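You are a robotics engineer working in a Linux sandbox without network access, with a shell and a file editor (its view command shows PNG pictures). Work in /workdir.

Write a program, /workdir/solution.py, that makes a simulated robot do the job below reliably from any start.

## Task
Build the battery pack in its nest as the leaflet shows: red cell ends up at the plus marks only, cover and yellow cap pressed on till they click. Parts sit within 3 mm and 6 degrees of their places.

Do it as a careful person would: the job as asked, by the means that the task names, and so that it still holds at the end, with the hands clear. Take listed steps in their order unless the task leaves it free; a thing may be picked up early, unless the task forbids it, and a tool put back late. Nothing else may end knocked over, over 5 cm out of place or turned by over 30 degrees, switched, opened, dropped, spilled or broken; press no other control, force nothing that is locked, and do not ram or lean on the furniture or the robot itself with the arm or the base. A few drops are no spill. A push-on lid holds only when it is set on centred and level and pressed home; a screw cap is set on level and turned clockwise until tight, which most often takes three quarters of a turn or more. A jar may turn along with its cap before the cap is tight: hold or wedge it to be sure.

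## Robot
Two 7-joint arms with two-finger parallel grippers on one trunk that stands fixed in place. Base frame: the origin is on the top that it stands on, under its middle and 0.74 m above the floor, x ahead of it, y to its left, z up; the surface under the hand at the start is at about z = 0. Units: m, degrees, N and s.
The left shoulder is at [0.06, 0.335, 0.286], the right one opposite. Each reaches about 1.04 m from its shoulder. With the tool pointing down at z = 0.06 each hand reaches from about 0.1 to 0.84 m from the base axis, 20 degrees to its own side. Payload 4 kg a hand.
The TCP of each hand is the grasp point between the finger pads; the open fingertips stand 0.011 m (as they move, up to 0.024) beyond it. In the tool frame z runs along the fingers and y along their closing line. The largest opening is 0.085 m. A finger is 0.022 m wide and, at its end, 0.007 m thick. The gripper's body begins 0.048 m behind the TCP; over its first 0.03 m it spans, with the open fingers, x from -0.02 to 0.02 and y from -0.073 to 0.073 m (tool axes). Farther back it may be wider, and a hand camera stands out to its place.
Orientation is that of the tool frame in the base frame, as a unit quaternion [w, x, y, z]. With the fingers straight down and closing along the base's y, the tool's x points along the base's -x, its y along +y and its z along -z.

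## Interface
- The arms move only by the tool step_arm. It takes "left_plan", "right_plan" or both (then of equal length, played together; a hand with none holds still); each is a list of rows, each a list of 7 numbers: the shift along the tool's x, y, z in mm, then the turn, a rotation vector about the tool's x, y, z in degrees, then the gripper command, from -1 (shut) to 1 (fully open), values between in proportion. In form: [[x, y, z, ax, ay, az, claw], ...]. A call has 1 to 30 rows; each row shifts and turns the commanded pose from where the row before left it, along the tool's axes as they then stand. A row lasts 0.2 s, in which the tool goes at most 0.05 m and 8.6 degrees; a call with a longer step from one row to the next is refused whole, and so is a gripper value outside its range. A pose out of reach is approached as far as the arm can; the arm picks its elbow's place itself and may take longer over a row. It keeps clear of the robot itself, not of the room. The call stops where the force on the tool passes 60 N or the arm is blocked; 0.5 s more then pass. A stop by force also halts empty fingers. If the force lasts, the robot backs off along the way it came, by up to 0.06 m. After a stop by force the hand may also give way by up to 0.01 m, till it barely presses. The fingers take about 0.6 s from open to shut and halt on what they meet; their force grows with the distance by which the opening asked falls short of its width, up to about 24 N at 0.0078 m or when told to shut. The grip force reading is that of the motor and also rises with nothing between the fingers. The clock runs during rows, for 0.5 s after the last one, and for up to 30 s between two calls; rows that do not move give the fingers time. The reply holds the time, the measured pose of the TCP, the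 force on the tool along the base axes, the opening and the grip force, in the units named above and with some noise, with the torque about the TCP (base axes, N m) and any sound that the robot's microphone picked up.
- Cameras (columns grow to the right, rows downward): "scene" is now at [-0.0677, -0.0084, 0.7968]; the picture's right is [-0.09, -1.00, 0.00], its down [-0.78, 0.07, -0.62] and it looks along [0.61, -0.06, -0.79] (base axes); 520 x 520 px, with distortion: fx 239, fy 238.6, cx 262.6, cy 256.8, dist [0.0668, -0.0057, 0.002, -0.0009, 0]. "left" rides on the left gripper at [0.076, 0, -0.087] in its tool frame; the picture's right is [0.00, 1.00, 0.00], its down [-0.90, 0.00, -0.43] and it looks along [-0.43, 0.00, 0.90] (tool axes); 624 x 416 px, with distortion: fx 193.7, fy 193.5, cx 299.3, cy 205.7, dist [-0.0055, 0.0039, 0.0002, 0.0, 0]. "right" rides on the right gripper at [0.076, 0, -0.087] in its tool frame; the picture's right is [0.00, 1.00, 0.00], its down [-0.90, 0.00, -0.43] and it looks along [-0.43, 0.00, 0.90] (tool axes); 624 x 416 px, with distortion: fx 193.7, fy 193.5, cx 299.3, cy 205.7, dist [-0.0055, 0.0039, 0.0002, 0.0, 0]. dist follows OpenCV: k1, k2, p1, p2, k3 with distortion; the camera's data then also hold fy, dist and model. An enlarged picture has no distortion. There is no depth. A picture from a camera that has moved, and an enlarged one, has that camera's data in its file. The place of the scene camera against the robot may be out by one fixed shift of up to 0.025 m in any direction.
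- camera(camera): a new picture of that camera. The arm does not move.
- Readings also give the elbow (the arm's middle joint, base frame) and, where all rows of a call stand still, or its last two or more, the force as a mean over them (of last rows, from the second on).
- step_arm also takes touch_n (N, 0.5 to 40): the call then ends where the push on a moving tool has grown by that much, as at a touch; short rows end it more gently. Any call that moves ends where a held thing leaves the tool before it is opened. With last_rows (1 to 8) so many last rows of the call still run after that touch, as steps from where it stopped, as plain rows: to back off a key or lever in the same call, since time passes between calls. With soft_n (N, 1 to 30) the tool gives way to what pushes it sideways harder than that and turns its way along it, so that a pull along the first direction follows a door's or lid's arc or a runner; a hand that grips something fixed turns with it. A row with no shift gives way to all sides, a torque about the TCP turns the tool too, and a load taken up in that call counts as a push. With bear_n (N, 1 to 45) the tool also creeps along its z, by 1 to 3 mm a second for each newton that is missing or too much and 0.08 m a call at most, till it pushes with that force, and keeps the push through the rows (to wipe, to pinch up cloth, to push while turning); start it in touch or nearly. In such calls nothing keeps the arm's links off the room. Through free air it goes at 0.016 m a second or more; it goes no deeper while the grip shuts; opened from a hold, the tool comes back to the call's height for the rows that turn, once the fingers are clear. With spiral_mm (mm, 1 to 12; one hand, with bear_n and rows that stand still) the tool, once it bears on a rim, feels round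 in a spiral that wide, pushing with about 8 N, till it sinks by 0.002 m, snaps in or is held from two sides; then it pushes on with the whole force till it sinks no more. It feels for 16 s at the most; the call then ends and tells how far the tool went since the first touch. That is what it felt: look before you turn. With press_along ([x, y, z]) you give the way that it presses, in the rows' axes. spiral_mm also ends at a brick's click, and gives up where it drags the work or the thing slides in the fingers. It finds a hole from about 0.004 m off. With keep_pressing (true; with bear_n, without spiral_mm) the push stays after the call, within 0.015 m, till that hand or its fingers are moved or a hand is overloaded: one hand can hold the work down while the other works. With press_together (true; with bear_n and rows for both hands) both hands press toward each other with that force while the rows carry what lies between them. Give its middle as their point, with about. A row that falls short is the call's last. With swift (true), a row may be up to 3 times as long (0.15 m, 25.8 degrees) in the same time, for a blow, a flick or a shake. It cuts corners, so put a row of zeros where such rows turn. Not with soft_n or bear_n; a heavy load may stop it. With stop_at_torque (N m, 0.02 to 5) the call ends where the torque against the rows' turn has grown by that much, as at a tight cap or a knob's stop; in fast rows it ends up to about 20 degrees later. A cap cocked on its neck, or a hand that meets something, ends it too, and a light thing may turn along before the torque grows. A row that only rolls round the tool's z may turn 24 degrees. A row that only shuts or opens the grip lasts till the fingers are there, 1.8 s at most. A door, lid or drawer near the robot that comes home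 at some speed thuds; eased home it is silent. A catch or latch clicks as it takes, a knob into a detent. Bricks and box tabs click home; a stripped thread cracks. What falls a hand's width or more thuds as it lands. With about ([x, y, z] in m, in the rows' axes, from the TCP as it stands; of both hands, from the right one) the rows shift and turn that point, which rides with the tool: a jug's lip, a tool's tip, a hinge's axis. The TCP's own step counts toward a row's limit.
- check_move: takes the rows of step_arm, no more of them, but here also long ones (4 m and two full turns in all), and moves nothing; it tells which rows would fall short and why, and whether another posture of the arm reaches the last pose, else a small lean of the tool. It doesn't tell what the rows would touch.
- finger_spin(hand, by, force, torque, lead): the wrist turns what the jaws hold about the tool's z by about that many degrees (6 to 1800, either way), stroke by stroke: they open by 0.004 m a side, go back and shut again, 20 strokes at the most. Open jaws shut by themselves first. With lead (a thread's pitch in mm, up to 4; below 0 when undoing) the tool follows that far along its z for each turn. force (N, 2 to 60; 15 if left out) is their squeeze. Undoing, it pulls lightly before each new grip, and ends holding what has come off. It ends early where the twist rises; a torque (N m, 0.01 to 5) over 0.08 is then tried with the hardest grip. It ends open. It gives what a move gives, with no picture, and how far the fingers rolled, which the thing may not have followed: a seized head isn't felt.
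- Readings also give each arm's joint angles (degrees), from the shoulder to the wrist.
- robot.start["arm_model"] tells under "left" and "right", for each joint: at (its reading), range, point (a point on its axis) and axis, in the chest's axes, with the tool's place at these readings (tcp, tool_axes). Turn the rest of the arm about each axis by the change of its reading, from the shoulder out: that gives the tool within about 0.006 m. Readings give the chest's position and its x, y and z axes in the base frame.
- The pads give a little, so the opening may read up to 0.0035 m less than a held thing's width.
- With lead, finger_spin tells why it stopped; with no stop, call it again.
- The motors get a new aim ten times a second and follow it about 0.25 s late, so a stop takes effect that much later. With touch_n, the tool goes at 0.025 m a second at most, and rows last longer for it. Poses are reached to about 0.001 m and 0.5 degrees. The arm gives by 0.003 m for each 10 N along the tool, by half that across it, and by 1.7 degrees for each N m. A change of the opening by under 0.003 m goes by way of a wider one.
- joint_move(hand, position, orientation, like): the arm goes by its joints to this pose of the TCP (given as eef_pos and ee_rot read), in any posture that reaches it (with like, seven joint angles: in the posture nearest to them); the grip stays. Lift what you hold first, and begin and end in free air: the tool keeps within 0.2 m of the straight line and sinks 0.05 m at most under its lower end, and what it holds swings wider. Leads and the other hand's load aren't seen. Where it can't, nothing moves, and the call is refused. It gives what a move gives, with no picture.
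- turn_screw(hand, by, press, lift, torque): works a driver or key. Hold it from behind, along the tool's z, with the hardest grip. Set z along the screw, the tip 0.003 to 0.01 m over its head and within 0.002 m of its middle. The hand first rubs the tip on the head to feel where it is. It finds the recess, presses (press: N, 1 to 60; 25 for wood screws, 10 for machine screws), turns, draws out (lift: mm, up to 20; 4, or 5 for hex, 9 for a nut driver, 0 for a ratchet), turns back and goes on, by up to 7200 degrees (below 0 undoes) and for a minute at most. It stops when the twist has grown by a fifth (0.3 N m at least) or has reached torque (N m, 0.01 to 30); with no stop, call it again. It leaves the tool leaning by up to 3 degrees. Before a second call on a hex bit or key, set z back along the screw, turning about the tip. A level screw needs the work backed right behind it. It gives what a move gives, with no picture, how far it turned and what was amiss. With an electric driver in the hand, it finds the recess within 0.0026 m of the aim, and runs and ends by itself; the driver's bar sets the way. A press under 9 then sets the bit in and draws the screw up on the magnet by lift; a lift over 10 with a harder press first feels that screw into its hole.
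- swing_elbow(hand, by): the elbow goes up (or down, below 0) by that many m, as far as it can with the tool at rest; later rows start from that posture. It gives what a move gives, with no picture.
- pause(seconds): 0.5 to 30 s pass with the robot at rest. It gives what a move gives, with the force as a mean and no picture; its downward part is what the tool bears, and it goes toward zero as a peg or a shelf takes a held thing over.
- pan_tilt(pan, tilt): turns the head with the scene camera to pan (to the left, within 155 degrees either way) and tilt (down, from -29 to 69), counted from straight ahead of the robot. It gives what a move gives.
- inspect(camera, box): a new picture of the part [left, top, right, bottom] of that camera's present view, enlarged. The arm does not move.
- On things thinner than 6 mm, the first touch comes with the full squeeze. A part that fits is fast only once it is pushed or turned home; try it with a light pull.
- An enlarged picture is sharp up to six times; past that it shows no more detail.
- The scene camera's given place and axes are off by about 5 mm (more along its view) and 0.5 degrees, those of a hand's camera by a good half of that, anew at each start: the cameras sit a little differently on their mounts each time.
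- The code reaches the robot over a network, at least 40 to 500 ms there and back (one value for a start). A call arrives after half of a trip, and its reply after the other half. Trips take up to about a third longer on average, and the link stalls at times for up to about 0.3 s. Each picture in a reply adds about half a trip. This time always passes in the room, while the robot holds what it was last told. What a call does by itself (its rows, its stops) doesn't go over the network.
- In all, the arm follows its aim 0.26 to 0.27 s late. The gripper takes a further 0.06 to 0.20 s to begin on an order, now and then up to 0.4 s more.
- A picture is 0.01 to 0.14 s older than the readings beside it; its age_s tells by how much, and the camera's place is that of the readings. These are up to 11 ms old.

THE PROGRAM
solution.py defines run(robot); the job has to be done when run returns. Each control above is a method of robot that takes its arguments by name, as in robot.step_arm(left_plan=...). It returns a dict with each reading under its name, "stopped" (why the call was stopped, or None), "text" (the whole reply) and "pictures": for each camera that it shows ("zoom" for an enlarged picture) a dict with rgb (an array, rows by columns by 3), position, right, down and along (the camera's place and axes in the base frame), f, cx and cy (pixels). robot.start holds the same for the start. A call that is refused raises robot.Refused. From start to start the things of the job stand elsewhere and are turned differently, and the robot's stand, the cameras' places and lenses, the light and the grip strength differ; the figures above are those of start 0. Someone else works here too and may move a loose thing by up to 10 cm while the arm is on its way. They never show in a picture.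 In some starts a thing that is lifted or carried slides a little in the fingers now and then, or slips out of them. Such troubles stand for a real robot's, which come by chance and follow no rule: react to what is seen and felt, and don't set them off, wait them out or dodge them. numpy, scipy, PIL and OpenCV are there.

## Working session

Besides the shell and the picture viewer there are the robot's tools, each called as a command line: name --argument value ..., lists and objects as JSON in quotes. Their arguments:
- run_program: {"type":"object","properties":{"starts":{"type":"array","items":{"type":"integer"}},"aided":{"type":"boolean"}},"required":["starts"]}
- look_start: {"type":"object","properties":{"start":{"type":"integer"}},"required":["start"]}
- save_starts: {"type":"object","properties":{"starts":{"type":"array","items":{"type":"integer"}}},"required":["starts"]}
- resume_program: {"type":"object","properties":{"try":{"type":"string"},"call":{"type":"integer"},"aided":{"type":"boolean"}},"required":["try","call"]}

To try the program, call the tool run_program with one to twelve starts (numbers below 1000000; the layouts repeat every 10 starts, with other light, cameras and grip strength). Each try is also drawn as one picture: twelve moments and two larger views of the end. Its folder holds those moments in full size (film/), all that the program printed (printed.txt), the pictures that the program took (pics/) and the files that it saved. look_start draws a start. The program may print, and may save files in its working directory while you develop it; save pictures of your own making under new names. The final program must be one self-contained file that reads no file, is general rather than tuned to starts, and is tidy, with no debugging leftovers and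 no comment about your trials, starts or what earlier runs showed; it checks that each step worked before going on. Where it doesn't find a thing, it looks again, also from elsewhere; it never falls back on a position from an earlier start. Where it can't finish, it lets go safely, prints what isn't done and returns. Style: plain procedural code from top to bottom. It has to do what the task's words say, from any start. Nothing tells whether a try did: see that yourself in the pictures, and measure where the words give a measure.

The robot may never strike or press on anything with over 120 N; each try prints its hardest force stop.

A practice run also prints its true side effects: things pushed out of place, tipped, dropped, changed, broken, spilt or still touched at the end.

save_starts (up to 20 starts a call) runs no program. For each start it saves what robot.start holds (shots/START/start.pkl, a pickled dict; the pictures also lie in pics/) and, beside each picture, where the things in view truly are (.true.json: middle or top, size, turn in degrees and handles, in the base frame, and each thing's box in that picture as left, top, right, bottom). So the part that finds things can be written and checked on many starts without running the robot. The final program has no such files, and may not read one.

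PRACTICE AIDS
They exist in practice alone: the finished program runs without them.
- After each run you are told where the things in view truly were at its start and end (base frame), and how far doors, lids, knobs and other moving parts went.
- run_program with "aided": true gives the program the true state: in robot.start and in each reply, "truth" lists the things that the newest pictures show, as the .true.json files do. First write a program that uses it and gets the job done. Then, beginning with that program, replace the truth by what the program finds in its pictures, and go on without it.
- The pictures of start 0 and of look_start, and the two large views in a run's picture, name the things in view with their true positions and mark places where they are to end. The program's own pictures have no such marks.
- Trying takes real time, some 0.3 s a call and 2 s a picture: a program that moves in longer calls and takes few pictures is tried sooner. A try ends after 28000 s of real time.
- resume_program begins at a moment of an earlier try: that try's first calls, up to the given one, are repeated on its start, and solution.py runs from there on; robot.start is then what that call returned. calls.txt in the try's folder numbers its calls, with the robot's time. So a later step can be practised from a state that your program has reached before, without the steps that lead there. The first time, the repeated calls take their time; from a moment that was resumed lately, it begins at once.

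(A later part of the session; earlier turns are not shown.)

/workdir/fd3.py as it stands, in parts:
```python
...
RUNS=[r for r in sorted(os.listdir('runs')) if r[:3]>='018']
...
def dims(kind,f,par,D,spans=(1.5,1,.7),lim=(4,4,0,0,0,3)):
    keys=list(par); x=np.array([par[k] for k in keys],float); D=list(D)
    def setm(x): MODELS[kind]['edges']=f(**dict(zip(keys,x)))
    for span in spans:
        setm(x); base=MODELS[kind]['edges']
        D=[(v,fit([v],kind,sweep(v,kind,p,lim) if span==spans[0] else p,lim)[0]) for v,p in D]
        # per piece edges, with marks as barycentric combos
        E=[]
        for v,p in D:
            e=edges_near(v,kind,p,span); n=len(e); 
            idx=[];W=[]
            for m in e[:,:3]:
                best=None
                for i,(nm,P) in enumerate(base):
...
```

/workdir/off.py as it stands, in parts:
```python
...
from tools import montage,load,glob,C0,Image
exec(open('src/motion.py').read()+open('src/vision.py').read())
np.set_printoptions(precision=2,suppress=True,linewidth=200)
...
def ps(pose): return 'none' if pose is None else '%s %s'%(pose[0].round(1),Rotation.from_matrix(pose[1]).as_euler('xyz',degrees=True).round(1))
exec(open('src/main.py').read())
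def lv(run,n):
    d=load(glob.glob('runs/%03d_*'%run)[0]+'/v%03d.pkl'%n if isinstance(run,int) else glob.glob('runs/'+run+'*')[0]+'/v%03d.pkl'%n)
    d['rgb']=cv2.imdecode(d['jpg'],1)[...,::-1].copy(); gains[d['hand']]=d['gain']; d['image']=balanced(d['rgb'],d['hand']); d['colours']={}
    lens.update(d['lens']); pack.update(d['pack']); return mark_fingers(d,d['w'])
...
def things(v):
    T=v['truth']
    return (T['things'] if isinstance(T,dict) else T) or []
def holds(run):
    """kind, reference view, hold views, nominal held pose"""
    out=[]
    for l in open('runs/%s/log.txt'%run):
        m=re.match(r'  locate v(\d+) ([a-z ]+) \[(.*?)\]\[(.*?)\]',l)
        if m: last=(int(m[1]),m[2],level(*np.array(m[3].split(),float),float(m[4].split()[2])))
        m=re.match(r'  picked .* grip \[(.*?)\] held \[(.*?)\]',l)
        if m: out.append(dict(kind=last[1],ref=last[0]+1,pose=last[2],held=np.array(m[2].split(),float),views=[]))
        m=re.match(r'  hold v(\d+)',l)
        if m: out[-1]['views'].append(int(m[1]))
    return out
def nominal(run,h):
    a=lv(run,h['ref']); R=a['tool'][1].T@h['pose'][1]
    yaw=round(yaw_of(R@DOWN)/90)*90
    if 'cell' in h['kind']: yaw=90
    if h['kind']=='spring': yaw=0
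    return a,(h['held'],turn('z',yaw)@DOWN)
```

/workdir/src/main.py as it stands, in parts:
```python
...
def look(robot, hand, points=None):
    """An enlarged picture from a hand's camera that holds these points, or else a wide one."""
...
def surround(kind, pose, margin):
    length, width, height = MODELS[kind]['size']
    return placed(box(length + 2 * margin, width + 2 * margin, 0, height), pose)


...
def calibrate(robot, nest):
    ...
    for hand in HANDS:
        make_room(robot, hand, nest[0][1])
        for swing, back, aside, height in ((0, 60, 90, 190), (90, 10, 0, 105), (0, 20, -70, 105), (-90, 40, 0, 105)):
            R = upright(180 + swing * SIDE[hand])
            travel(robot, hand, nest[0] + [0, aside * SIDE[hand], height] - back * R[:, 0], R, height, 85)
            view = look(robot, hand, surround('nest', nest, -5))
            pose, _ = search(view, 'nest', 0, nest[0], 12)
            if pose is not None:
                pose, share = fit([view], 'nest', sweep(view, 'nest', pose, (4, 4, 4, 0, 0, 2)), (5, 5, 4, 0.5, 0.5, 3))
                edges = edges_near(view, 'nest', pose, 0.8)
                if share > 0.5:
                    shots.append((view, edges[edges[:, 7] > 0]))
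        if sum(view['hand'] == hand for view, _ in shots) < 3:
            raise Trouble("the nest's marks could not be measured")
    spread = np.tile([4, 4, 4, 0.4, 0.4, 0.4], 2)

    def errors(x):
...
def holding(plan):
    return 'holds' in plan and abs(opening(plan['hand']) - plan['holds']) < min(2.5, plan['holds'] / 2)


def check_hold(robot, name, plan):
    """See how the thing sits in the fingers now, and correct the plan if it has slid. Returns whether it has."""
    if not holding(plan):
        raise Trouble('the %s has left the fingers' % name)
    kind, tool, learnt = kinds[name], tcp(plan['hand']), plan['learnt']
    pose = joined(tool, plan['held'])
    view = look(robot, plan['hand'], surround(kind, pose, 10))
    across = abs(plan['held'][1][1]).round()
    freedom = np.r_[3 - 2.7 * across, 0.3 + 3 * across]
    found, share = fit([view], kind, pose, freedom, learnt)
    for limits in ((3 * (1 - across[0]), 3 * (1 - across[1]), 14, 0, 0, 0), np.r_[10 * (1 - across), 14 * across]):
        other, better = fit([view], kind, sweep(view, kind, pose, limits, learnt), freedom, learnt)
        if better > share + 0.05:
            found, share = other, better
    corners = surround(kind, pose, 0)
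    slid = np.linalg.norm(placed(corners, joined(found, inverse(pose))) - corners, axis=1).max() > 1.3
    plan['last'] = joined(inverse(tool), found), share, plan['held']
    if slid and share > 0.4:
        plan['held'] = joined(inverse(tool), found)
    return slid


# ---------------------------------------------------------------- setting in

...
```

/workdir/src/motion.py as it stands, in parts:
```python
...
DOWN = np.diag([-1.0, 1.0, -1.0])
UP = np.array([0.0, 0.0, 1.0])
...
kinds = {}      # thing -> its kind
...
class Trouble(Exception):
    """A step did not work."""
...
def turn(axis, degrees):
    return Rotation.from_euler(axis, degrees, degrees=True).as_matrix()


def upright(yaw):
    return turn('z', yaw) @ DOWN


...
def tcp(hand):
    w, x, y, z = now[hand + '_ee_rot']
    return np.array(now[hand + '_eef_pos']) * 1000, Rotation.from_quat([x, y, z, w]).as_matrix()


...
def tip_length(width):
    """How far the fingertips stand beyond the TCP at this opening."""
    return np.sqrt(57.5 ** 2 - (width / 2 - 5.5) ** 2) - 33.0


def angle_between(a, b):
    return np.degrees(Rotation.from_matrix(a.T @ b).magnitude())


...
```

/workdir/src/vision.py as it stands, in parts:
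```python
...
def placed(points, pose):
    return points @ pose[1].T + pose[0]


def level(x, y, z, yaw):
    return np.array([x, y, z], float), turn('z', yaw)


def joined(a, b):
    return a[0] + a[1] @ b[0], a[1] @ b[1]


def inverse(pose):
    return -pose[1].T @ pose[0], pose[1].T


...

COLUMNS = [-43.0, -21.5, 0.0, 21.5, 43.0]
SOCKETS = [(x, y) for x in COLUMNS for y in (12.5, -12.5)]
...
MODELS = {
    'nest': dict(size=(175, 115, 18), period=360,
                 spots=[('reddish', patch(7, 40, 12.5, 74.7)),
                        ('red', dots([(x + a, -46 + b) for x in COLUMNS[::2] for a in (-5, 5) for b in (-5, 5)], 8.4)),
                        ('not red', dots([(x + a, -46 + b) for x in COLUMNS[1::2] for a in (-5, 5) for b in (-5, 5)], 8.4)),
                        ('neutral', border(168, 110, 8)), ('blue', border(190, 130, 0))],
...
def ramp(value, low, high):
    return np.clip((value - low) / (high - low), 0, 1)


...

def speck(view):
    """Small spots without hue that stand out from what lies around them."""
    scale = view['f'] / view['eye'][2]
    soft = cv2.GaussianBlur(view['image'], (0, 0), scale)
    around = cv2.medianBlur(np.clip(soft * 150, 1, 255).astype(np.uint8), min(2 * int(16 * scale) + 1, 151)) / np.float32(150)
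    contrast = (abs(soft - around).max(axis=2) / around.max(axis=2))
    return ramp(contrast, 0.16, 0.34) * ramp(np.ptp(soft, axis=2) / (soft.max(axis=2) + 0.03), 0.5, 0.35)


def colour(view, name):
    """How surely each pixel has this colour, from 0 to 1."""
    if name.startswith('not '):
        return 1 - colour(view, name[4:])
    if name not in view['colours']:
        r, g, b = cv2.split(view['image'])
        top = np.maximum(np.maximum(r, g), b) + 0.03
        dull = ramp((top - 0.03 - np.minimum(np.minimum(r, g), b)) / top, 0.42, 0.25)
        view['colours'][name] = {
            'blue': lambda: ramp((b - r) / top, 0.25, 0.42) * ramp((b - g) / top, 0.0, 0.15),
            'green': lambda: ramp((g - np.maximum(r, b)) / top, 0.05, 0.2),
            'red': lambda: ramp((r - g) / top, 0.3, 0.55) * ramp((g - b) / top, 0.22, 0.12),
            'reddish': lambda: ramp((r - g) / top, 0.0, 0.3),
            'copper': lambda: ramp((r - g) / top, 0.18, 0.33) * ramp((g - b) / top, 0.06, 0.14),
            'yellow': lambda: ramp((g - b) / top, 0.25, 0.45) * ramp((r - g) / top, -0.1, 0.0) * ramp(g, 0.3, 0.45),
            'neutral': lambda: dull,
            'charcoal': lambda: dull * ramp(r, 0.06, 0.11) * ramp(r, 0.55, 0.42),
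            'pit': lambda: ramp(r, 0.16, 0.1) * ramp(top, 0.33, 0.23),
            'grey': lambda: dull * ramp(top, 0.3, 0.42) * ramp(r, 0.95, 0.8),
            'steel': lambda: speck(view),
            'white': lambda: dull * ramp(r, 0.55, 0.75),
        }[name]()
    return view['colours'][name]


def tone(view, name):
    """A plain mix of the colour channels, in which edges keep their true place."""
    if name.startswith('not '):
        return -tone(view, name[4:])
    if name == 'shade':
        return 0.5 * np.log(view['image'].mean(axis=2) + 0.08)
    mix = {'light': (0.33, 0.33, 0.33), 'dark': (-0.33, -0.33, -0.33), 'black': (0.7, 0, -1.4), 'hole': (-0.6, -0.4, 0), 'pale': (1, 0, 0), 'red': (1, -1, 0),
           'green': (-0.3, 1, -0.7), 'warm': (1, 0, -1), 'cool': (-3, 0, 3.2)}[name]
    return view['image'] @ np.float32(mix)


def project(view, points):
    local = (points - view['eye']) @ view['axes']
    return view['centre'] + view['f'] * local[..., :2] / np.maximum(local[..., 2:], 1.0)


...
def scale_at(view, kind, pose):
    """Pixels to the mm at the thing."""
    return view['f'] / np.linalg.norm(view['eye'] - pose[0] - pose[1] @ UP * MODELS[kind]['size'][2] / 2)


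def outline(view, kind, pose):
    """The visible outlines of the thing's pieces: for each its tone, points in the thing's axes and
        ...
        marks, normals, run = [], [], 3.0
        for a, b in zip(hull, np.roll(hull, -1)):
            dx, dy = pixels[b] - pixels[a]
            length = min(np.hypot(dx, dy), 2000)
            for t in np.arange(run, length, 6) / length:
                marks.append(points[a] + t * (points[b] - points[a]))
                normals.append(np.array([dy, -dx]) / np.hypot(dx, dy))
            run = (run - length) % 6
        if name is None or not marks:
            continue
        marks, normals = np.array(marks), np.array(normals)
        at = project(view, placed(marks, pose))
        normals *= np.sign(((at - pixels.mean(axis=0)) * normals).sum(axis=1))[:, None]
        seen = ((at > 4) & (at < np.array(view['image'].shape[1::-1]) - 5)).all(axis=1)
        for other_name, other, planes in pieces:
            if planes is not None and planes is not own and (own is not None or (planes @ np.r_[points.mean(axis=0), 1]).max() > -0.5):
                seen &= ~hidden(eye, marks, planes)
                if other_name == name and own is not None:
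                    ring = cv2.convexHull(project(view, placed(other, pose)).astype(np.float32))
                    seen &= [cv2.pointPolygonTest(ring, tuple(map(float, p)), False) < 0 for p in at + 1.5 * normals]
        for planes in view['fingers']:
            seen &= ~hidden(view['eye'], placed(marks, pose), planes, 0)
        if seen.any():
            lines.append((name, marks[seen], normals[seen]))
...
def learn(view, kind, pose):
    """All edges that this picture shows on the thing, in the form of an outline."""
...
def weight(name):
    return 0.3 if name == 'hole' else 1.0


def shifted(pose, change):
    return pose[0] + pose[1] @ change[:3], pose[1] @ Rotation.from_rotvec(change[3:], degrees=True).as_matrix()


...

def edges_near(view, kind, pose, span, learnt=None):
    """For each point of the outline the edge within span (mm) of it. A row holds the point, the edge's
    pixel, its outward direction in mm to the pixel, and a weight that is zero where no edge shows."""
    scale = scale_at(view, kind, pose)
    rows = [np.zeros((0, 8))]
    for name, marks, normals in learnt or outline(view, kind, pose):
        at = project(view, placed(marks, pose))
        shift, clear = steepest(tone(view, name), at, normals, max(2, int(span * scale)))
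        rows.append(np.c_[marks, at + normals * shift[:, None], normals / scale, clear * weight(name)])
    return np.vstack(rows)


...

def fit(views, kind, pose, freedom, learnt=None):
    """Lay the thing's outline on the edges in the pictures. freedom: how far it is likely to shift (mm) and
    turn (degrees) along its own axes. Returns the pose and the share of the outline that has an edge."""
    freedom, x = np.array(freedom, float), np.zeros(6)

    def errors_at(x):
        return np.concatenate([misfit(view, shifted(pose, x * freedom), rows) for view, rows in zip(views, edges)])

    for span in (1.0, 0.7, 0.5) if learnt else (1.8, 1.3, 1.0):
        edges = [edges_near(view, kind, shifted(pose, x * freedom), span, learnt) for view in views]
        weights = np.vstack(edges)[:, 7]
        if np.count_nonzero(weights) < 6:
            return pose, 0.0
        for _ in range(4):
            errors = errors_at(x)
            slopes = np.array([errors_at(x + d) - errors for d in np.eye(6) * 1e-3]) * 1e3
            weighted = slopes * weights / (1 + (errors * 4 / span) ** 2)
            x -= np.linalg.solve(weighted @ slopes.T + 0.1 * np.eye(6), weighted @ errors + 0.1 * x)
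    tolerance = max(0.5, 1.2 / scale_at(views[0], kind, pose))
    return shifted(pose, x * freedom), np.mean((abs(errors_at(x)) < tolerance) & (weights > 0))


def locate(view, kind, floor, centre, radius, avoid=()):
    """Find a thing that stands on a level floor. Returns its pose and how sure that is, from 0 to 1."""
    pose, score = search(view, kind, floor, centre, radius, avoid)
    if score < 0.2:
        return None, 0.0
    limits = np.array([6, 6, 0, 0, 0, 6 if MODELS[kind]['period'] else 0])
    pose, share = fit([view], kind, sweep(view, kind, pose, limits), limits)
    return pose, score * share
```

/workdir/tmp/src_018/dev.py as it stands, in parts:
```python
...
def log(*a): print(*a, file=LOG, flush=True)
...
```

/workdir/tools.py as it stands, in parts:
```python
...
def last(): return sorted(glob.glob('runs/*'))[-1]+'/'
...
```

View /workdir/tmp/m.png

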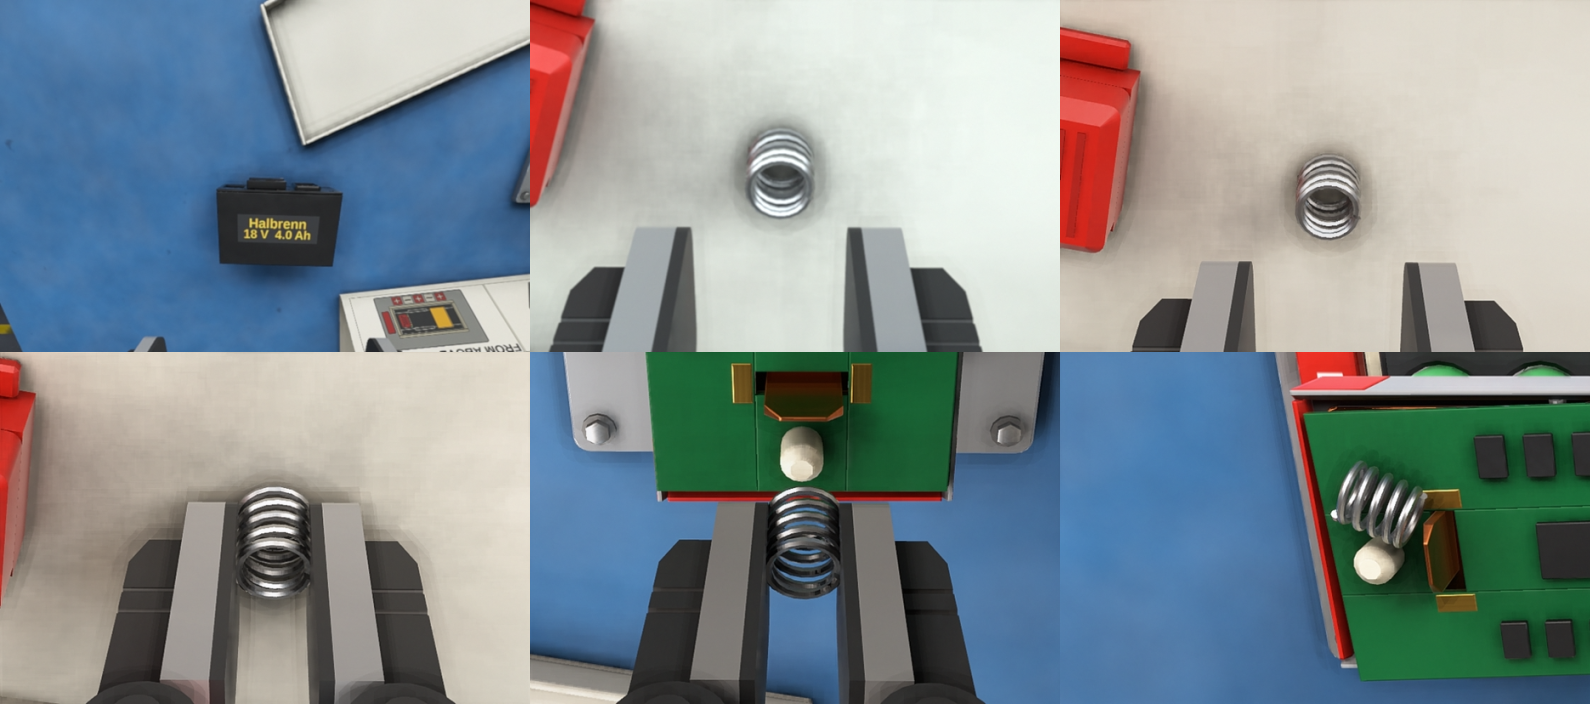

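```bash
cd /workdir && cp -r src tmp/src_019 && python - <<'E'
s=open('src/vision.py').read()
a=s.index("def shifted("); b=s.index("def edges_near(")
s=s[:a]+'''def shifted(pose, change, about=ORIGIN):
    """The pose after a shift (mm) and a turn (degrees) along the axes of about, a frame fixed to the thing."""
    step = np.array(change[:3], float), Rotation.from_rotvec(change[3:], degrees=True).as_matrix()
    return joined(joined(joined(pose, about), step), inverse(about))


def sweep(views, kind, pose, limits, about=ORIGIN, learnt=None):
    """Try shifts and turns within the limits, ever finer. Returns the pose whose outline meets the most edges."""
    random, limits = np.random.default_rng(0), np.array(limits, float)
    lever = np.repeat([1, np.radians(max(MODELS[kind]['size']) / 2)], 3)
    lines = [(k, name, placed(marks[::2], inverse(about)), normals[::2])
             for k, view in enumerate(views) for name, marks, normals in learnt or outline(view, kind, pose)]
    scales = [scale_at(view, kind, pose) for view in views]
    finest = max(0.7, 1.2 / min(scales))
    cells = np.prod(2 * (limits * lever)[limits > 0] / finest)
    count = int(np.clip(2 * cells, 200, 6000))
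    step = finest * max(1, (cells / count) ** (1 / np.count_nonzero(limits)))
    changes = random.uniform(-1, 1, (count, 6)) * limits
    while True:
        turns = Rotation.from_rotvec(changes[:, 3:], degrees=True).as_matrix()
        total, slopes = np.zeros(len(changes)), {}
        for k, name, marks, normals in lines:
            view, width = views[k], step * scales[k]
            if (k, name) not in slopes:
                slopes[k, name] = np.gradient(cv2.GaussianBlur(tone(view, name), (0, 0), 0.5 * width))
            pixels = project(view, placed(marks @ turns.transpose(0, 2, 1) + changes[:, None, :3], joined(pose, about)))
            u, v = np.moveaxis(np.clip(pixels + 0.5, 0, np.array(view['image'].shape[1::-1]) - 1).astype(int), -1, 0)
            drop = -(slopes[k, name][1][v, u] * normals[:, 0] + slopes[k, name][0][v, u] * normals[:, 1]) * width
            total += weight(name) * np.tanh(np.maximum(drop, 0) / 0.12).sum(axis=1)
        best = changes[np.argsort(-total)[:30]]
        if step <= finest:
            return shifted(pose, best[0], about)
        changes = np.vstack([best, np.repeat(best, 60, axis=0) + random.normal(0, 0.5 * step, (1800, 6)) / lever * (limits > 0)])
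        step = max(finest, 0.7 * step)


'''+s[b:]
s=s.replace("def fit(views, kind, pose, freedom, learnt=None):","def fit(views, kind, pose, freedom, about=ORIGIN, learnt=None):")
s=s.replace("shifted(pose, x * freedom)","shifted(pose, x * freedom, about)")
s=s.replace("turn (degrees) along its own axes. Returns the pose and","turn (degrees). Returns the pose and")
s=s.replace("sweep(view, kind, pose, limits), limits)","sweep([view], kind, pose, limits), limits)")
s=s.replace("COLUMNS = [","ORIGIN = level(0, 0, 0, 0)\nCOLUMNS = [")
a=s.index("def speck("); b=s.index("def colour(")
s=s[:a]+'''def speck(view):
    """Where the picture is without hue and full of fine detail, as on a coil of steel."""
    scale = view['f'] / view['eye'][2]
    detail = np.hypot(*np.gradient(tone(view, 'shade')))
    soft = cv2.GaussianBlur(view['image'], (0, 0), scale)
    return (ramp(cv2.GaussianBlur(np.minimum(detail, 0.05), (0, 0), 0.7 * scale), 0.008, 0.032)
            * ramp(np.ptp(soft, axis=2) / (soft.max(axis=2) + 0.03), 0.55, 0.35)).astype(np.float32)


'''+s[b:]
s=s.replace("""    if name == 'shade':
""","""    if name == 'steel':
        return colour(view, name)
    if name == 'shade':
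""")
s=s.replace("""            if planes is not None and planes is not own and (own""","""            if planes is not None and planes is not own and (own""")
s=s.replace("""        if name is None or not marks:
""","""        if name is None or not marks or (own is None and eye[2] < points[0, 2]):
""")
open('src/vision.py','w').write(s)
s=open('src/main.py').read()
s=s.replace("sweep(view, 'nest'","sweep([view], 'nest'")
a=s.index("def check_hold("); b=s.index("# ---------------------------------------------------------------- setting in")
s=s[:a]+'''def slide(view, kind, pose, width, learnt):
    """The pose of a held thing, which may have slid down between the pads and swung about them."""
    p, R = view['tool']
    ahead = np.cross(R[:, 1], -UP) / np.linalg.norm(np.cross(R[:, 1], -UP))
    pads = joined(inverse(pose), (p + (tip_length(width) - 7) * R[:, 2], np.c_[ahead, R[:, 1], np.cross(ahead, R[:, 1])]))
    freedom = np.array([0.02, 0.3, 3, 0.3, 0.03 * max(MODELS[kind]['size']), 0.3])
    found, share = fit([view], kind, pose, freedom, pads, learnt)
    for limits, gain in (((0, 0, 16, 0, 8, 0), 0.05), ((12, 0, 25, 0, 60, 0), 0.15)):
        if share + gain < 0.85:
            freedom[0] = max(freedom[0], limits[0] / 4)
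            other, better = fit([view], kind, sweep([view], kind, pose, limits, pads, learnt), freedom, pads, learnt)
            if better > share + gain:
                found, share = other, better
    return found, share


def check_hold(robot, name, plan):
    """See how the thing sits in the fingers now, and correct the plan if it has slid. Returns whether it has."""
    if not holding(plan):
        raise Trouble('the %s has left the fingers' % name)
    kind, tool = kinds[name], tcp(plan['hand'])
    pose = joined(tool, plan['held'])
    found, share = slide(look(robot, plan['hand'], surround(kind, pose, 10)), kind, pose, plan['holds'], plan['learnt'])
    corners = surround(kind, pose, 0)
    slid = np.linalg.norm(placed(corners, joined(found, inverse(pose))) - corners, axis=1).max() > 1.3
    plan['last'] = joined(inverse(tool), found), share, plan['held']
    if slid and share > 0.3:
        plan['held'] = joined(inverse(tool), found)
    return slid


'''+s[b:]
open('src/main.py','w').write(s)
s=open('off.py').read()
a=s.index("def holds(")
s=s[:a]+'''def holds(run):
    out=[]
    for l in open('runs/%s/log.txt'%run):
        m=re.match(r'  locate v(\\d+) ([a-z ]+) \\[(.*?)\\]\\[(.*?)\\]',l)
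        if m: last=(int(m[1]),m[2],level(*np.array(m[3].split(),float),float(m[4].split()[2])))
        m=re.match(r'  picked .* grip \\[(.*?)\\] held \\[(.*?)\\]',l)
        if m:
            ref=run<'019' or not last[1].endswith(('cell','plate'))
            out.append(dict(kind=last[1],hover=last[0],ref=last[0]+ref,pose=last[2],held=np.array(m[2].split(),float),views=[]))
        m=re.match(r'  hold v(\\d+)',l)
        if m and out: out[-1]['views'].append(int(m[1]))
    return out
def nominal(run,h):
    a=lv(run,h['ref']); R=a['tool'][1].T@h['pose'][1]
    if 'cell' in h['kind']: R=turn('z',90)@DOWN
    elif h['kind']=='spring': R=DOWN
    else:
        c=[turn('y',-l)@upright(y).T for y in (0,90,180,270) for l in (0,15,-15,30,-30)]
        R=min(c,key=lambda c:angle_between(c,R))
    return a,(h['held'],R)
'''
open('off.py','w').write(s)
E
sed -i 's/sweep(v,kind/sweep([v],kind/' fd3.py
cat > tmp/h.py <<'E'
exec(open('fd3.py').read())
R={}
for run in RUNS[int(sys.argv[1])::2]:
  nc=0
  for h in holds(run):
    kind=h['kind']
    if not h['views']: continue
    nc+='cell' in kind
    if 'cell' in kind and nc>3: continue
    a,held=nominal(run,h); b=lv(run,h['views'][0])
    L=None if kind.endswith(('cell','plate')) else learn(a,kind,joined(a['tool'],held)); P=joined(b['tool'],held)
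    f,sh=slide(b,kind,P,b['w'],L); e=joined(inverse(b['tool']),f); d=e[0]-held[0]
    r=[d[0],d[2],Rotation.from_matrix(e[1]@held[1].T).as_rotvec(degrees=True)[1],sh]
    if max(map(abs,r[:3]))>1.5 or sh<0.5:
        c=joined(f,(UP*MODELS[kind]['size'][2]/2,np.eye(3)))[0]; q=min(things(b),key=lambda q:np.linalg.norm(np.array(q['centre'])*1000-c)); t=np.array(q['centre'])*1000-c
        print(run,h['views'][0],kind,np.round(r,1),*((t.round(1),q['tilt']) if np.linalg.norm(t)<15 else ()))
    else: R.setdefault(kind,[]).append(r)
if sys.argv[1]=='0':
  for k,v in R.items():
    v=np.array(v); print(k,len(v),'mean',v.mean(0),'sd',v.std(0)[:3],'min share %.2f'%v[:,3].min())
E
export OMP_NUM_THREADS=1; time (python tmp/h.py 1 > tmp/h1.txt & python tmp/h.py 0; wait; cat tmp/h1.txt)
```

```text
018_start20 65 narrow plate [-0.3 -2.3 -1.2  0.9] [-1.  -0.4 -2. ] 0
018_start20 69 wide plate [-0.5 -0.3 -2.2  1. ] [-0.2 -0.  -0.6] 0
018_start20 73 wide plate [-0.7 -0.9 -2.9  1. ] [ 0.2  0.2 -1.4] 0
019_start13 18 plus cell [-0.   7.6 -0.   1. ] [-0.6  0.2 -0.4] 0
019_start13 24 plus cell [-0.4  9.8 -0.4  1. ] [0.4 0.5 0.3] 1
019_start13 56 wide plate [-0.4 -0.1 -1.8  1. ] [ 0.7  0.6 -0.4] 0
019_start13 59 wide plate [-0.4 -0.5 -1.8  0.9] [-0.2 -0.  -0.8] 0
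019_start13 73 spring [16.3  6.8 63.4  0.7]
019_start24 57 wide plate [-0.5 -0.2 -2.3  1. ] [ 0.8 -0.4 -0.6] 0
019_start30 16 shell [-0.9  2.1 -2.7  0.8] [-0.3  0.  -0.2] 3
019_start30 50 frame [0.  2.3 0.3 0.5] [ 0.4 -0.  -0.6] 0
019_start30 57 wide plate [-0.3  4.  -1.3  1. ] [ 0.3 -0.   0.1] 1
019_start30 60 wide plate [-0.5  0.  -2.1  1. ] [ 0.4 -0.  -0.3] 0
019_start34 57 wide plate [-0.4 -0.4 -1.8  1. ] [ 0.1  0.2 -0.4] 0
019_start36 25 plus cell [0.9 7.9 0.9 1. ] [-0.  -0.4  0.4] 1
019_start36 59 wide plate [-0.4 -0.4 -1.9  1. ] [0.8 0.1 0. ] 0
019_start36 66 board [0.8 2.  3.1 0.8] [ 0.2 -0.2  0. ] 3
shell 9 mean [ 0.01 -0.01  0.03  0.82] sd [0.02 0.02 0.06] min share 0.77
plus cell 27 mean [0.07 0.13 0.07 0.99] sd [0.12 0.38 0.12] min share 0.97
frame 6 mean [ 0.   -0.01  0.    0.66] sd [0.01 0.04 0.05] min share 0.50
board 5 mean [-0.02 -0.04 -0.07  0.88] sd [0.01 0.03 0.03] min share 0.86
spring 5 mean [-0.01 -0.29 -0.07  0.77] sd [0.01 0.59 0.07] min share 0.51
button 5 mean [0.03 0.01 0.11 0.92] sd [0.03 0.03 0.12] min share 0.88
cover 5 mean [-0.03 -0.01 -0.03  0.8 ] sd [0.05 0.02 0.05] min share 0.74
cap 5 mean [-0.   -0.03 -0.03  0.81] sd [0.04 0.06 0.2 ] min share 0.74
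narrow plate 5 mean [-0.02 -0.66 -0.08  0.99] sd [0.03 0.45 0.15] min share 0.97
wide plate 3 mean [-0.03 -0.74 -0.13  0.97] sd [0.11 0.38 0.49] min share 0.94
018_start21 68 narrow plate [-0.2 -1.6 -0.7  1. ] [ 0.2  0.3 -1.1] 1
018_start21 77 wide plate [-0.5 -0.9 -2.4  1. ] [-0.5  0.4 -0.7] 0
018_start23 75 wide plate [-0.5 -0.4 -2.   1. ] [-0.   0.6 -0.1] 0
018_start23 79 wide plate [-0.7 -0.5 -2.9  1. ] [0.1 0.8 0.1] 0
018_start27 64 narrow plate [-0.2 -1.9 -1.   1. ] [-0.1  0.  -1.8] 0
018_start27 68 wide plate [-0.6 -0.6 -2.3  1. ] [-0.3  0.5 -1. ] 0
019_start22 57 wide plate [-0.4 -0.  -1.6  1. ] [0.4 0.  0.3] 0
019_start22 60 wide plate [ 0.4 -0.5  2.   1. ] [ 0.2  0.  -0.8] 0
019_start25 50 frame [0.1 5.3 0.6 0.6] [-0.3  0.2  0.1] 0
019_start25 57 wide plate [-0.4 -0.6 -1.7  1. ] [-0.2  0.5 -0.9] 0
019_start25 81 cover [-6.3 13.6 -7.3  0.2]
019_start29 56 wide plate [-0.6 -0.5 -2.5  1. ] [ 0.4  0.  -0.7] 0
019_start29 59 wide plate [ 0.7 -1.2  3.1  0.9] [-0.5 -1.1 -1.6] 0
019_start32 54 narrow plate [-0.1 -1.5 -0.3  1. ] [ 0.4  0.7 -1. ] 0
019_start32 60 wide plate [ 0.7 -1.1  3.   1. ] [-0.3  0.1 -0.4] 0
019_start32 90 spring [ 0.3 -1.5  1.8  0.8]
019_start35 54 narrow plate [-0.3 -1.6 -1.1  1. ] [-0.1  0.1 -1.8] 0
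019_start35 57 wide plate [-0.6 -0.7 -2.8  1. ] [-0.1  0.3 -0.1] 0
019_start35 60 wide plate [-0.5  0.1 -2.3  1. ] [-0.1  0.8  0. ] 0
019_start38 60 wide plate [-0.6 -0.7 -2.6  1. ] [ 0.4  0.6 -0.4] 0
019_start38 77 spring [-0.   2.1  0.   0.7]
real	0m10.740s
user	0m17.069s
sys	0m1.146s
```

```bash
cd /workdir && wc -l src/*.py && cat src/motion.py
```

```text
   61 src/dev.py
   59 src/dev0.py
  519 src/main.py
  165 src/motion.py
   12 src/t1.py
   16 src/t2.py
   26 src/t3.py
   22 src/t4.py
  459 src/vision.py
 1339 total
"""Builds the battery pack in its nest, in the order of the leaflet. Lengths are in mm, angles in degrees."""
import cv2
import numpy as np
from scipy import ndimage
from scipy.optimize import least_squares
from scipy.spatial import ConvexHull
from scipy.spatial.transform import Rotation

HANDS = ('left', 'right')
SIDE = {'left': 1, 'right': -1}
DOWN = np.diag([-1.0, 1.0, -1.0])
UP = np.array([0.0, 0.0, 1.0])
SHOULDER = np.array([60.0, 335.0, 286.0])
UPPER_ARM, FOREARM, HAND_LENGTH = 421.0, 314.5, 309.5

now = {}        # the latest readings
sounds = []     # what has been heard
aim = {}        # hand -> commanded position and orientation
jaws = {}       # hand -> commanded opening
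lens = {}       # hand -> its camera's place, axes and lens as given at the start
mount = {}      # hand -> correction of that camera's place and turn
gains = {}      # hand -> colour balance of that camera
where = {}      # thing -> its pose, while it stands outside the pack
built = {}      # thing -> its pose in the pack
kinds = {}      # thing -> its kind
pack = {}       # pose of the nest and height of what has been built in it


class Trouble(Exception):
    """A step did not work."""


# ---------------------------------------------------------------- moving

def turn(axis, degrees):
    return Rotation.from_euler(axis, degrees, degrees=True).as_matrix()


def upright(yaw):
    return turn('z', yaw) @ DOWN


def wrist_of(hand, tool):
    """The wrist as seen from the shoulder."""
    return tool[0] - HAND_LENGTH * tool[1][:, 2] - SHOULDER * [1, SIDE[hand], 1]


def heading(hand, tool):
    """The tool's yaw, counted within the range of the wrist, and how far that is from the middle of the range."""
    x, y, _ = wrist_of(hand, tool)
    middle = 180 + np.degrees(np.arctan2(y, x))
    twist = wrap(np.degrees(np.arctan2(-tool[1][0, 1], tool[1][1, 1])) - middle)
    return middle + twist, twist


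def strain(hand, tool):
    """A cost that grows steeply where a pose nears the limits of the elbow or the wrist."""
    wrist = wrist_of(hand, tool)
    span = np.linalg.norm(wrist)
    along = wrist / span
    across = UP - along * along[2]
    ahead = (UPPER_ARM ** 2 - FOREARM ** 2 + span ** 2) / (2 * span)
    forearm = wrist - ahead * along - np.sqrt(max(UPPER_ARM ** 2 - ahead ** 2, 0)) * across / np.linalg.norm(across)
    bend = np.degrees(np.arccos(forearm @ tool[1][:, 2] / np.linalg.norm(forearm)))
    twist = abs(heading(hand, tool)[1])
    return twist / 100 + 3 * max(0, 256 - span, span - 712) + 6 * (max(0, bend - 110) + max(0, twist - 155))


def tcp(hand):
    w, x, y, z = now[hand + '_ee_rot']
    return np.array(now[hand + '_eef_pos']) * 1000, Rotation.from_quat([x, y, z, w]).as_matrix()


def opening(hand):
    return now[hand + '_gripper_width'] * 1000


def force(hand):
    return np.array(now[hand + '_wrist_force'])


def tip_length(width):
    """How far the fingertips stand beyond the TCP at this opening."""
    return np.sqrt(57.5 ** 2 - (width / 2 - 5.5) ** 2) - 33.0


def angle_between(a, b):
    return np.degrees(Rotation.from_matrix(a.T @ b).magnitude())


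def note(reply):
    now.update(reply)
    sounds.append(reply.get('heard') or '')


def move(robot, hand, targets, width=None, step=30.0, rest=2, **options):
    """Go through the poses on straight lines. Returns why the arm stopped, or None."""
    if width is not None:
        jaws[hand] = width
    claw = float(np.clip(jaws[hand] / 42.6 - 1, -1, 1))
    p, R = aim[hand]
    rows = []
    for goal, goal_R in targets:
        p0, R0 = p, R
        spin = Rotation.from_matrix(R0.T @ goal_R).as_rotvec()
        n = int(max(1, np.ceil(np.linalg.norm(goal - p0) / step), np.ceil(np.degrees(np.linalg.norm(spin)) / 8)))
        for k in range(1, n + 1):
            shift = np.round(R.T @ (p0 + (goal - p0) * k / n - p), 1)
            left_to_turn = R.T @ R0 @ Rotation.from_rotvec(spin * k / n).as_matrix()
            twist = np.round(Rotation.from_matrix(left_to_turn).as_rotvec(degrees=True), 1)
            rows.append([*map(float, shift), *map(float, twist), claw])
            p, R = p + R @ shift, R @ Rotation.from_rotvec(twist, degrees=True).as_matrix()
    rows += [[0.0] * 6 + [claw]] * rest
    for first in range(0, len(rows), 30):
        note(robot.step_arm(**{hand + '_plan': rows[first:first + 30]}, **options))
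        if now['stopped']:
            aim[hand] = tcp(hand)
            return now['stopped']
    at, at_R = tcp(hand)
    if rest and np.linalg.norm(force(hand)) < 2.5:
        astray = np.linalg.norm(at - p) > 4 or angle_between(at_R, R) > 2
        share = 1.0 if astray else 0.15
        p = p + share * (at - p)
        R = R @ Rotation.from_rotvec(share * Rotation.from_matrix(R.T @ at_R).as_rotvec()).as_matrix()
    aim[hand] = p, R
    return None


def settle(robot, hand, p, R):
    """Take out the error that friction in the joints has left, sideways above all."""
    for _ in range(3):
        at, at_R = tcp(hand)
        if np.hypot(*(p - at)[:2]) < 0.4 and abs(p[2] - at[2]) < 1.2 and angle_between(at_R, R) < 0.5:
            return None
        stopped = move(robot, hand, [(aim[hand][0] + 0.8 * (p - at), R @ at_R.T @ aim[hand][1])])
        if stopped:
            return stopped
    return None


def travel(robot, hand, p, R, height, width=None):
    """Rise to the height, cross over and come down to the pose."""
    p0, R0 = aim[hand]
    height = max(height, p[2])
    start, end = np.r_[p0[:2], max(height, p0[2])], np.r_[p[:2], height]
    swing = heading(hand, (p, R))[0] - heading(hand, (p0, R0))[0]
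    way = [(start, R0)] if start[2] > p0[2] + 1 else []
    if abs(swing) > 120:
        way.append(((start + end) / 2, turn('z', swing / 2) @ R0))
    way += [(end, R)] + ([(p, R)] if height > p[2] + 1 else [])
    stopped = move(robot, hand, way, width)
    if stopped:
        raise Trouble(stopped)
    if np.linalg.norm(tcp(hand)[0] - p) > 6:
        raise Trouble('the %s hand fell short of its goal' % hand)


def rise(robot, hand, by):
    p, R = aim[hand]
    return move(robot, hand, [(p + max(by, 0) * UP, R)], step=10)


def set_jaws(robot, hand, width):
    move(robot, hand, [], width=width, rest=3)
    return opening(hand)
```

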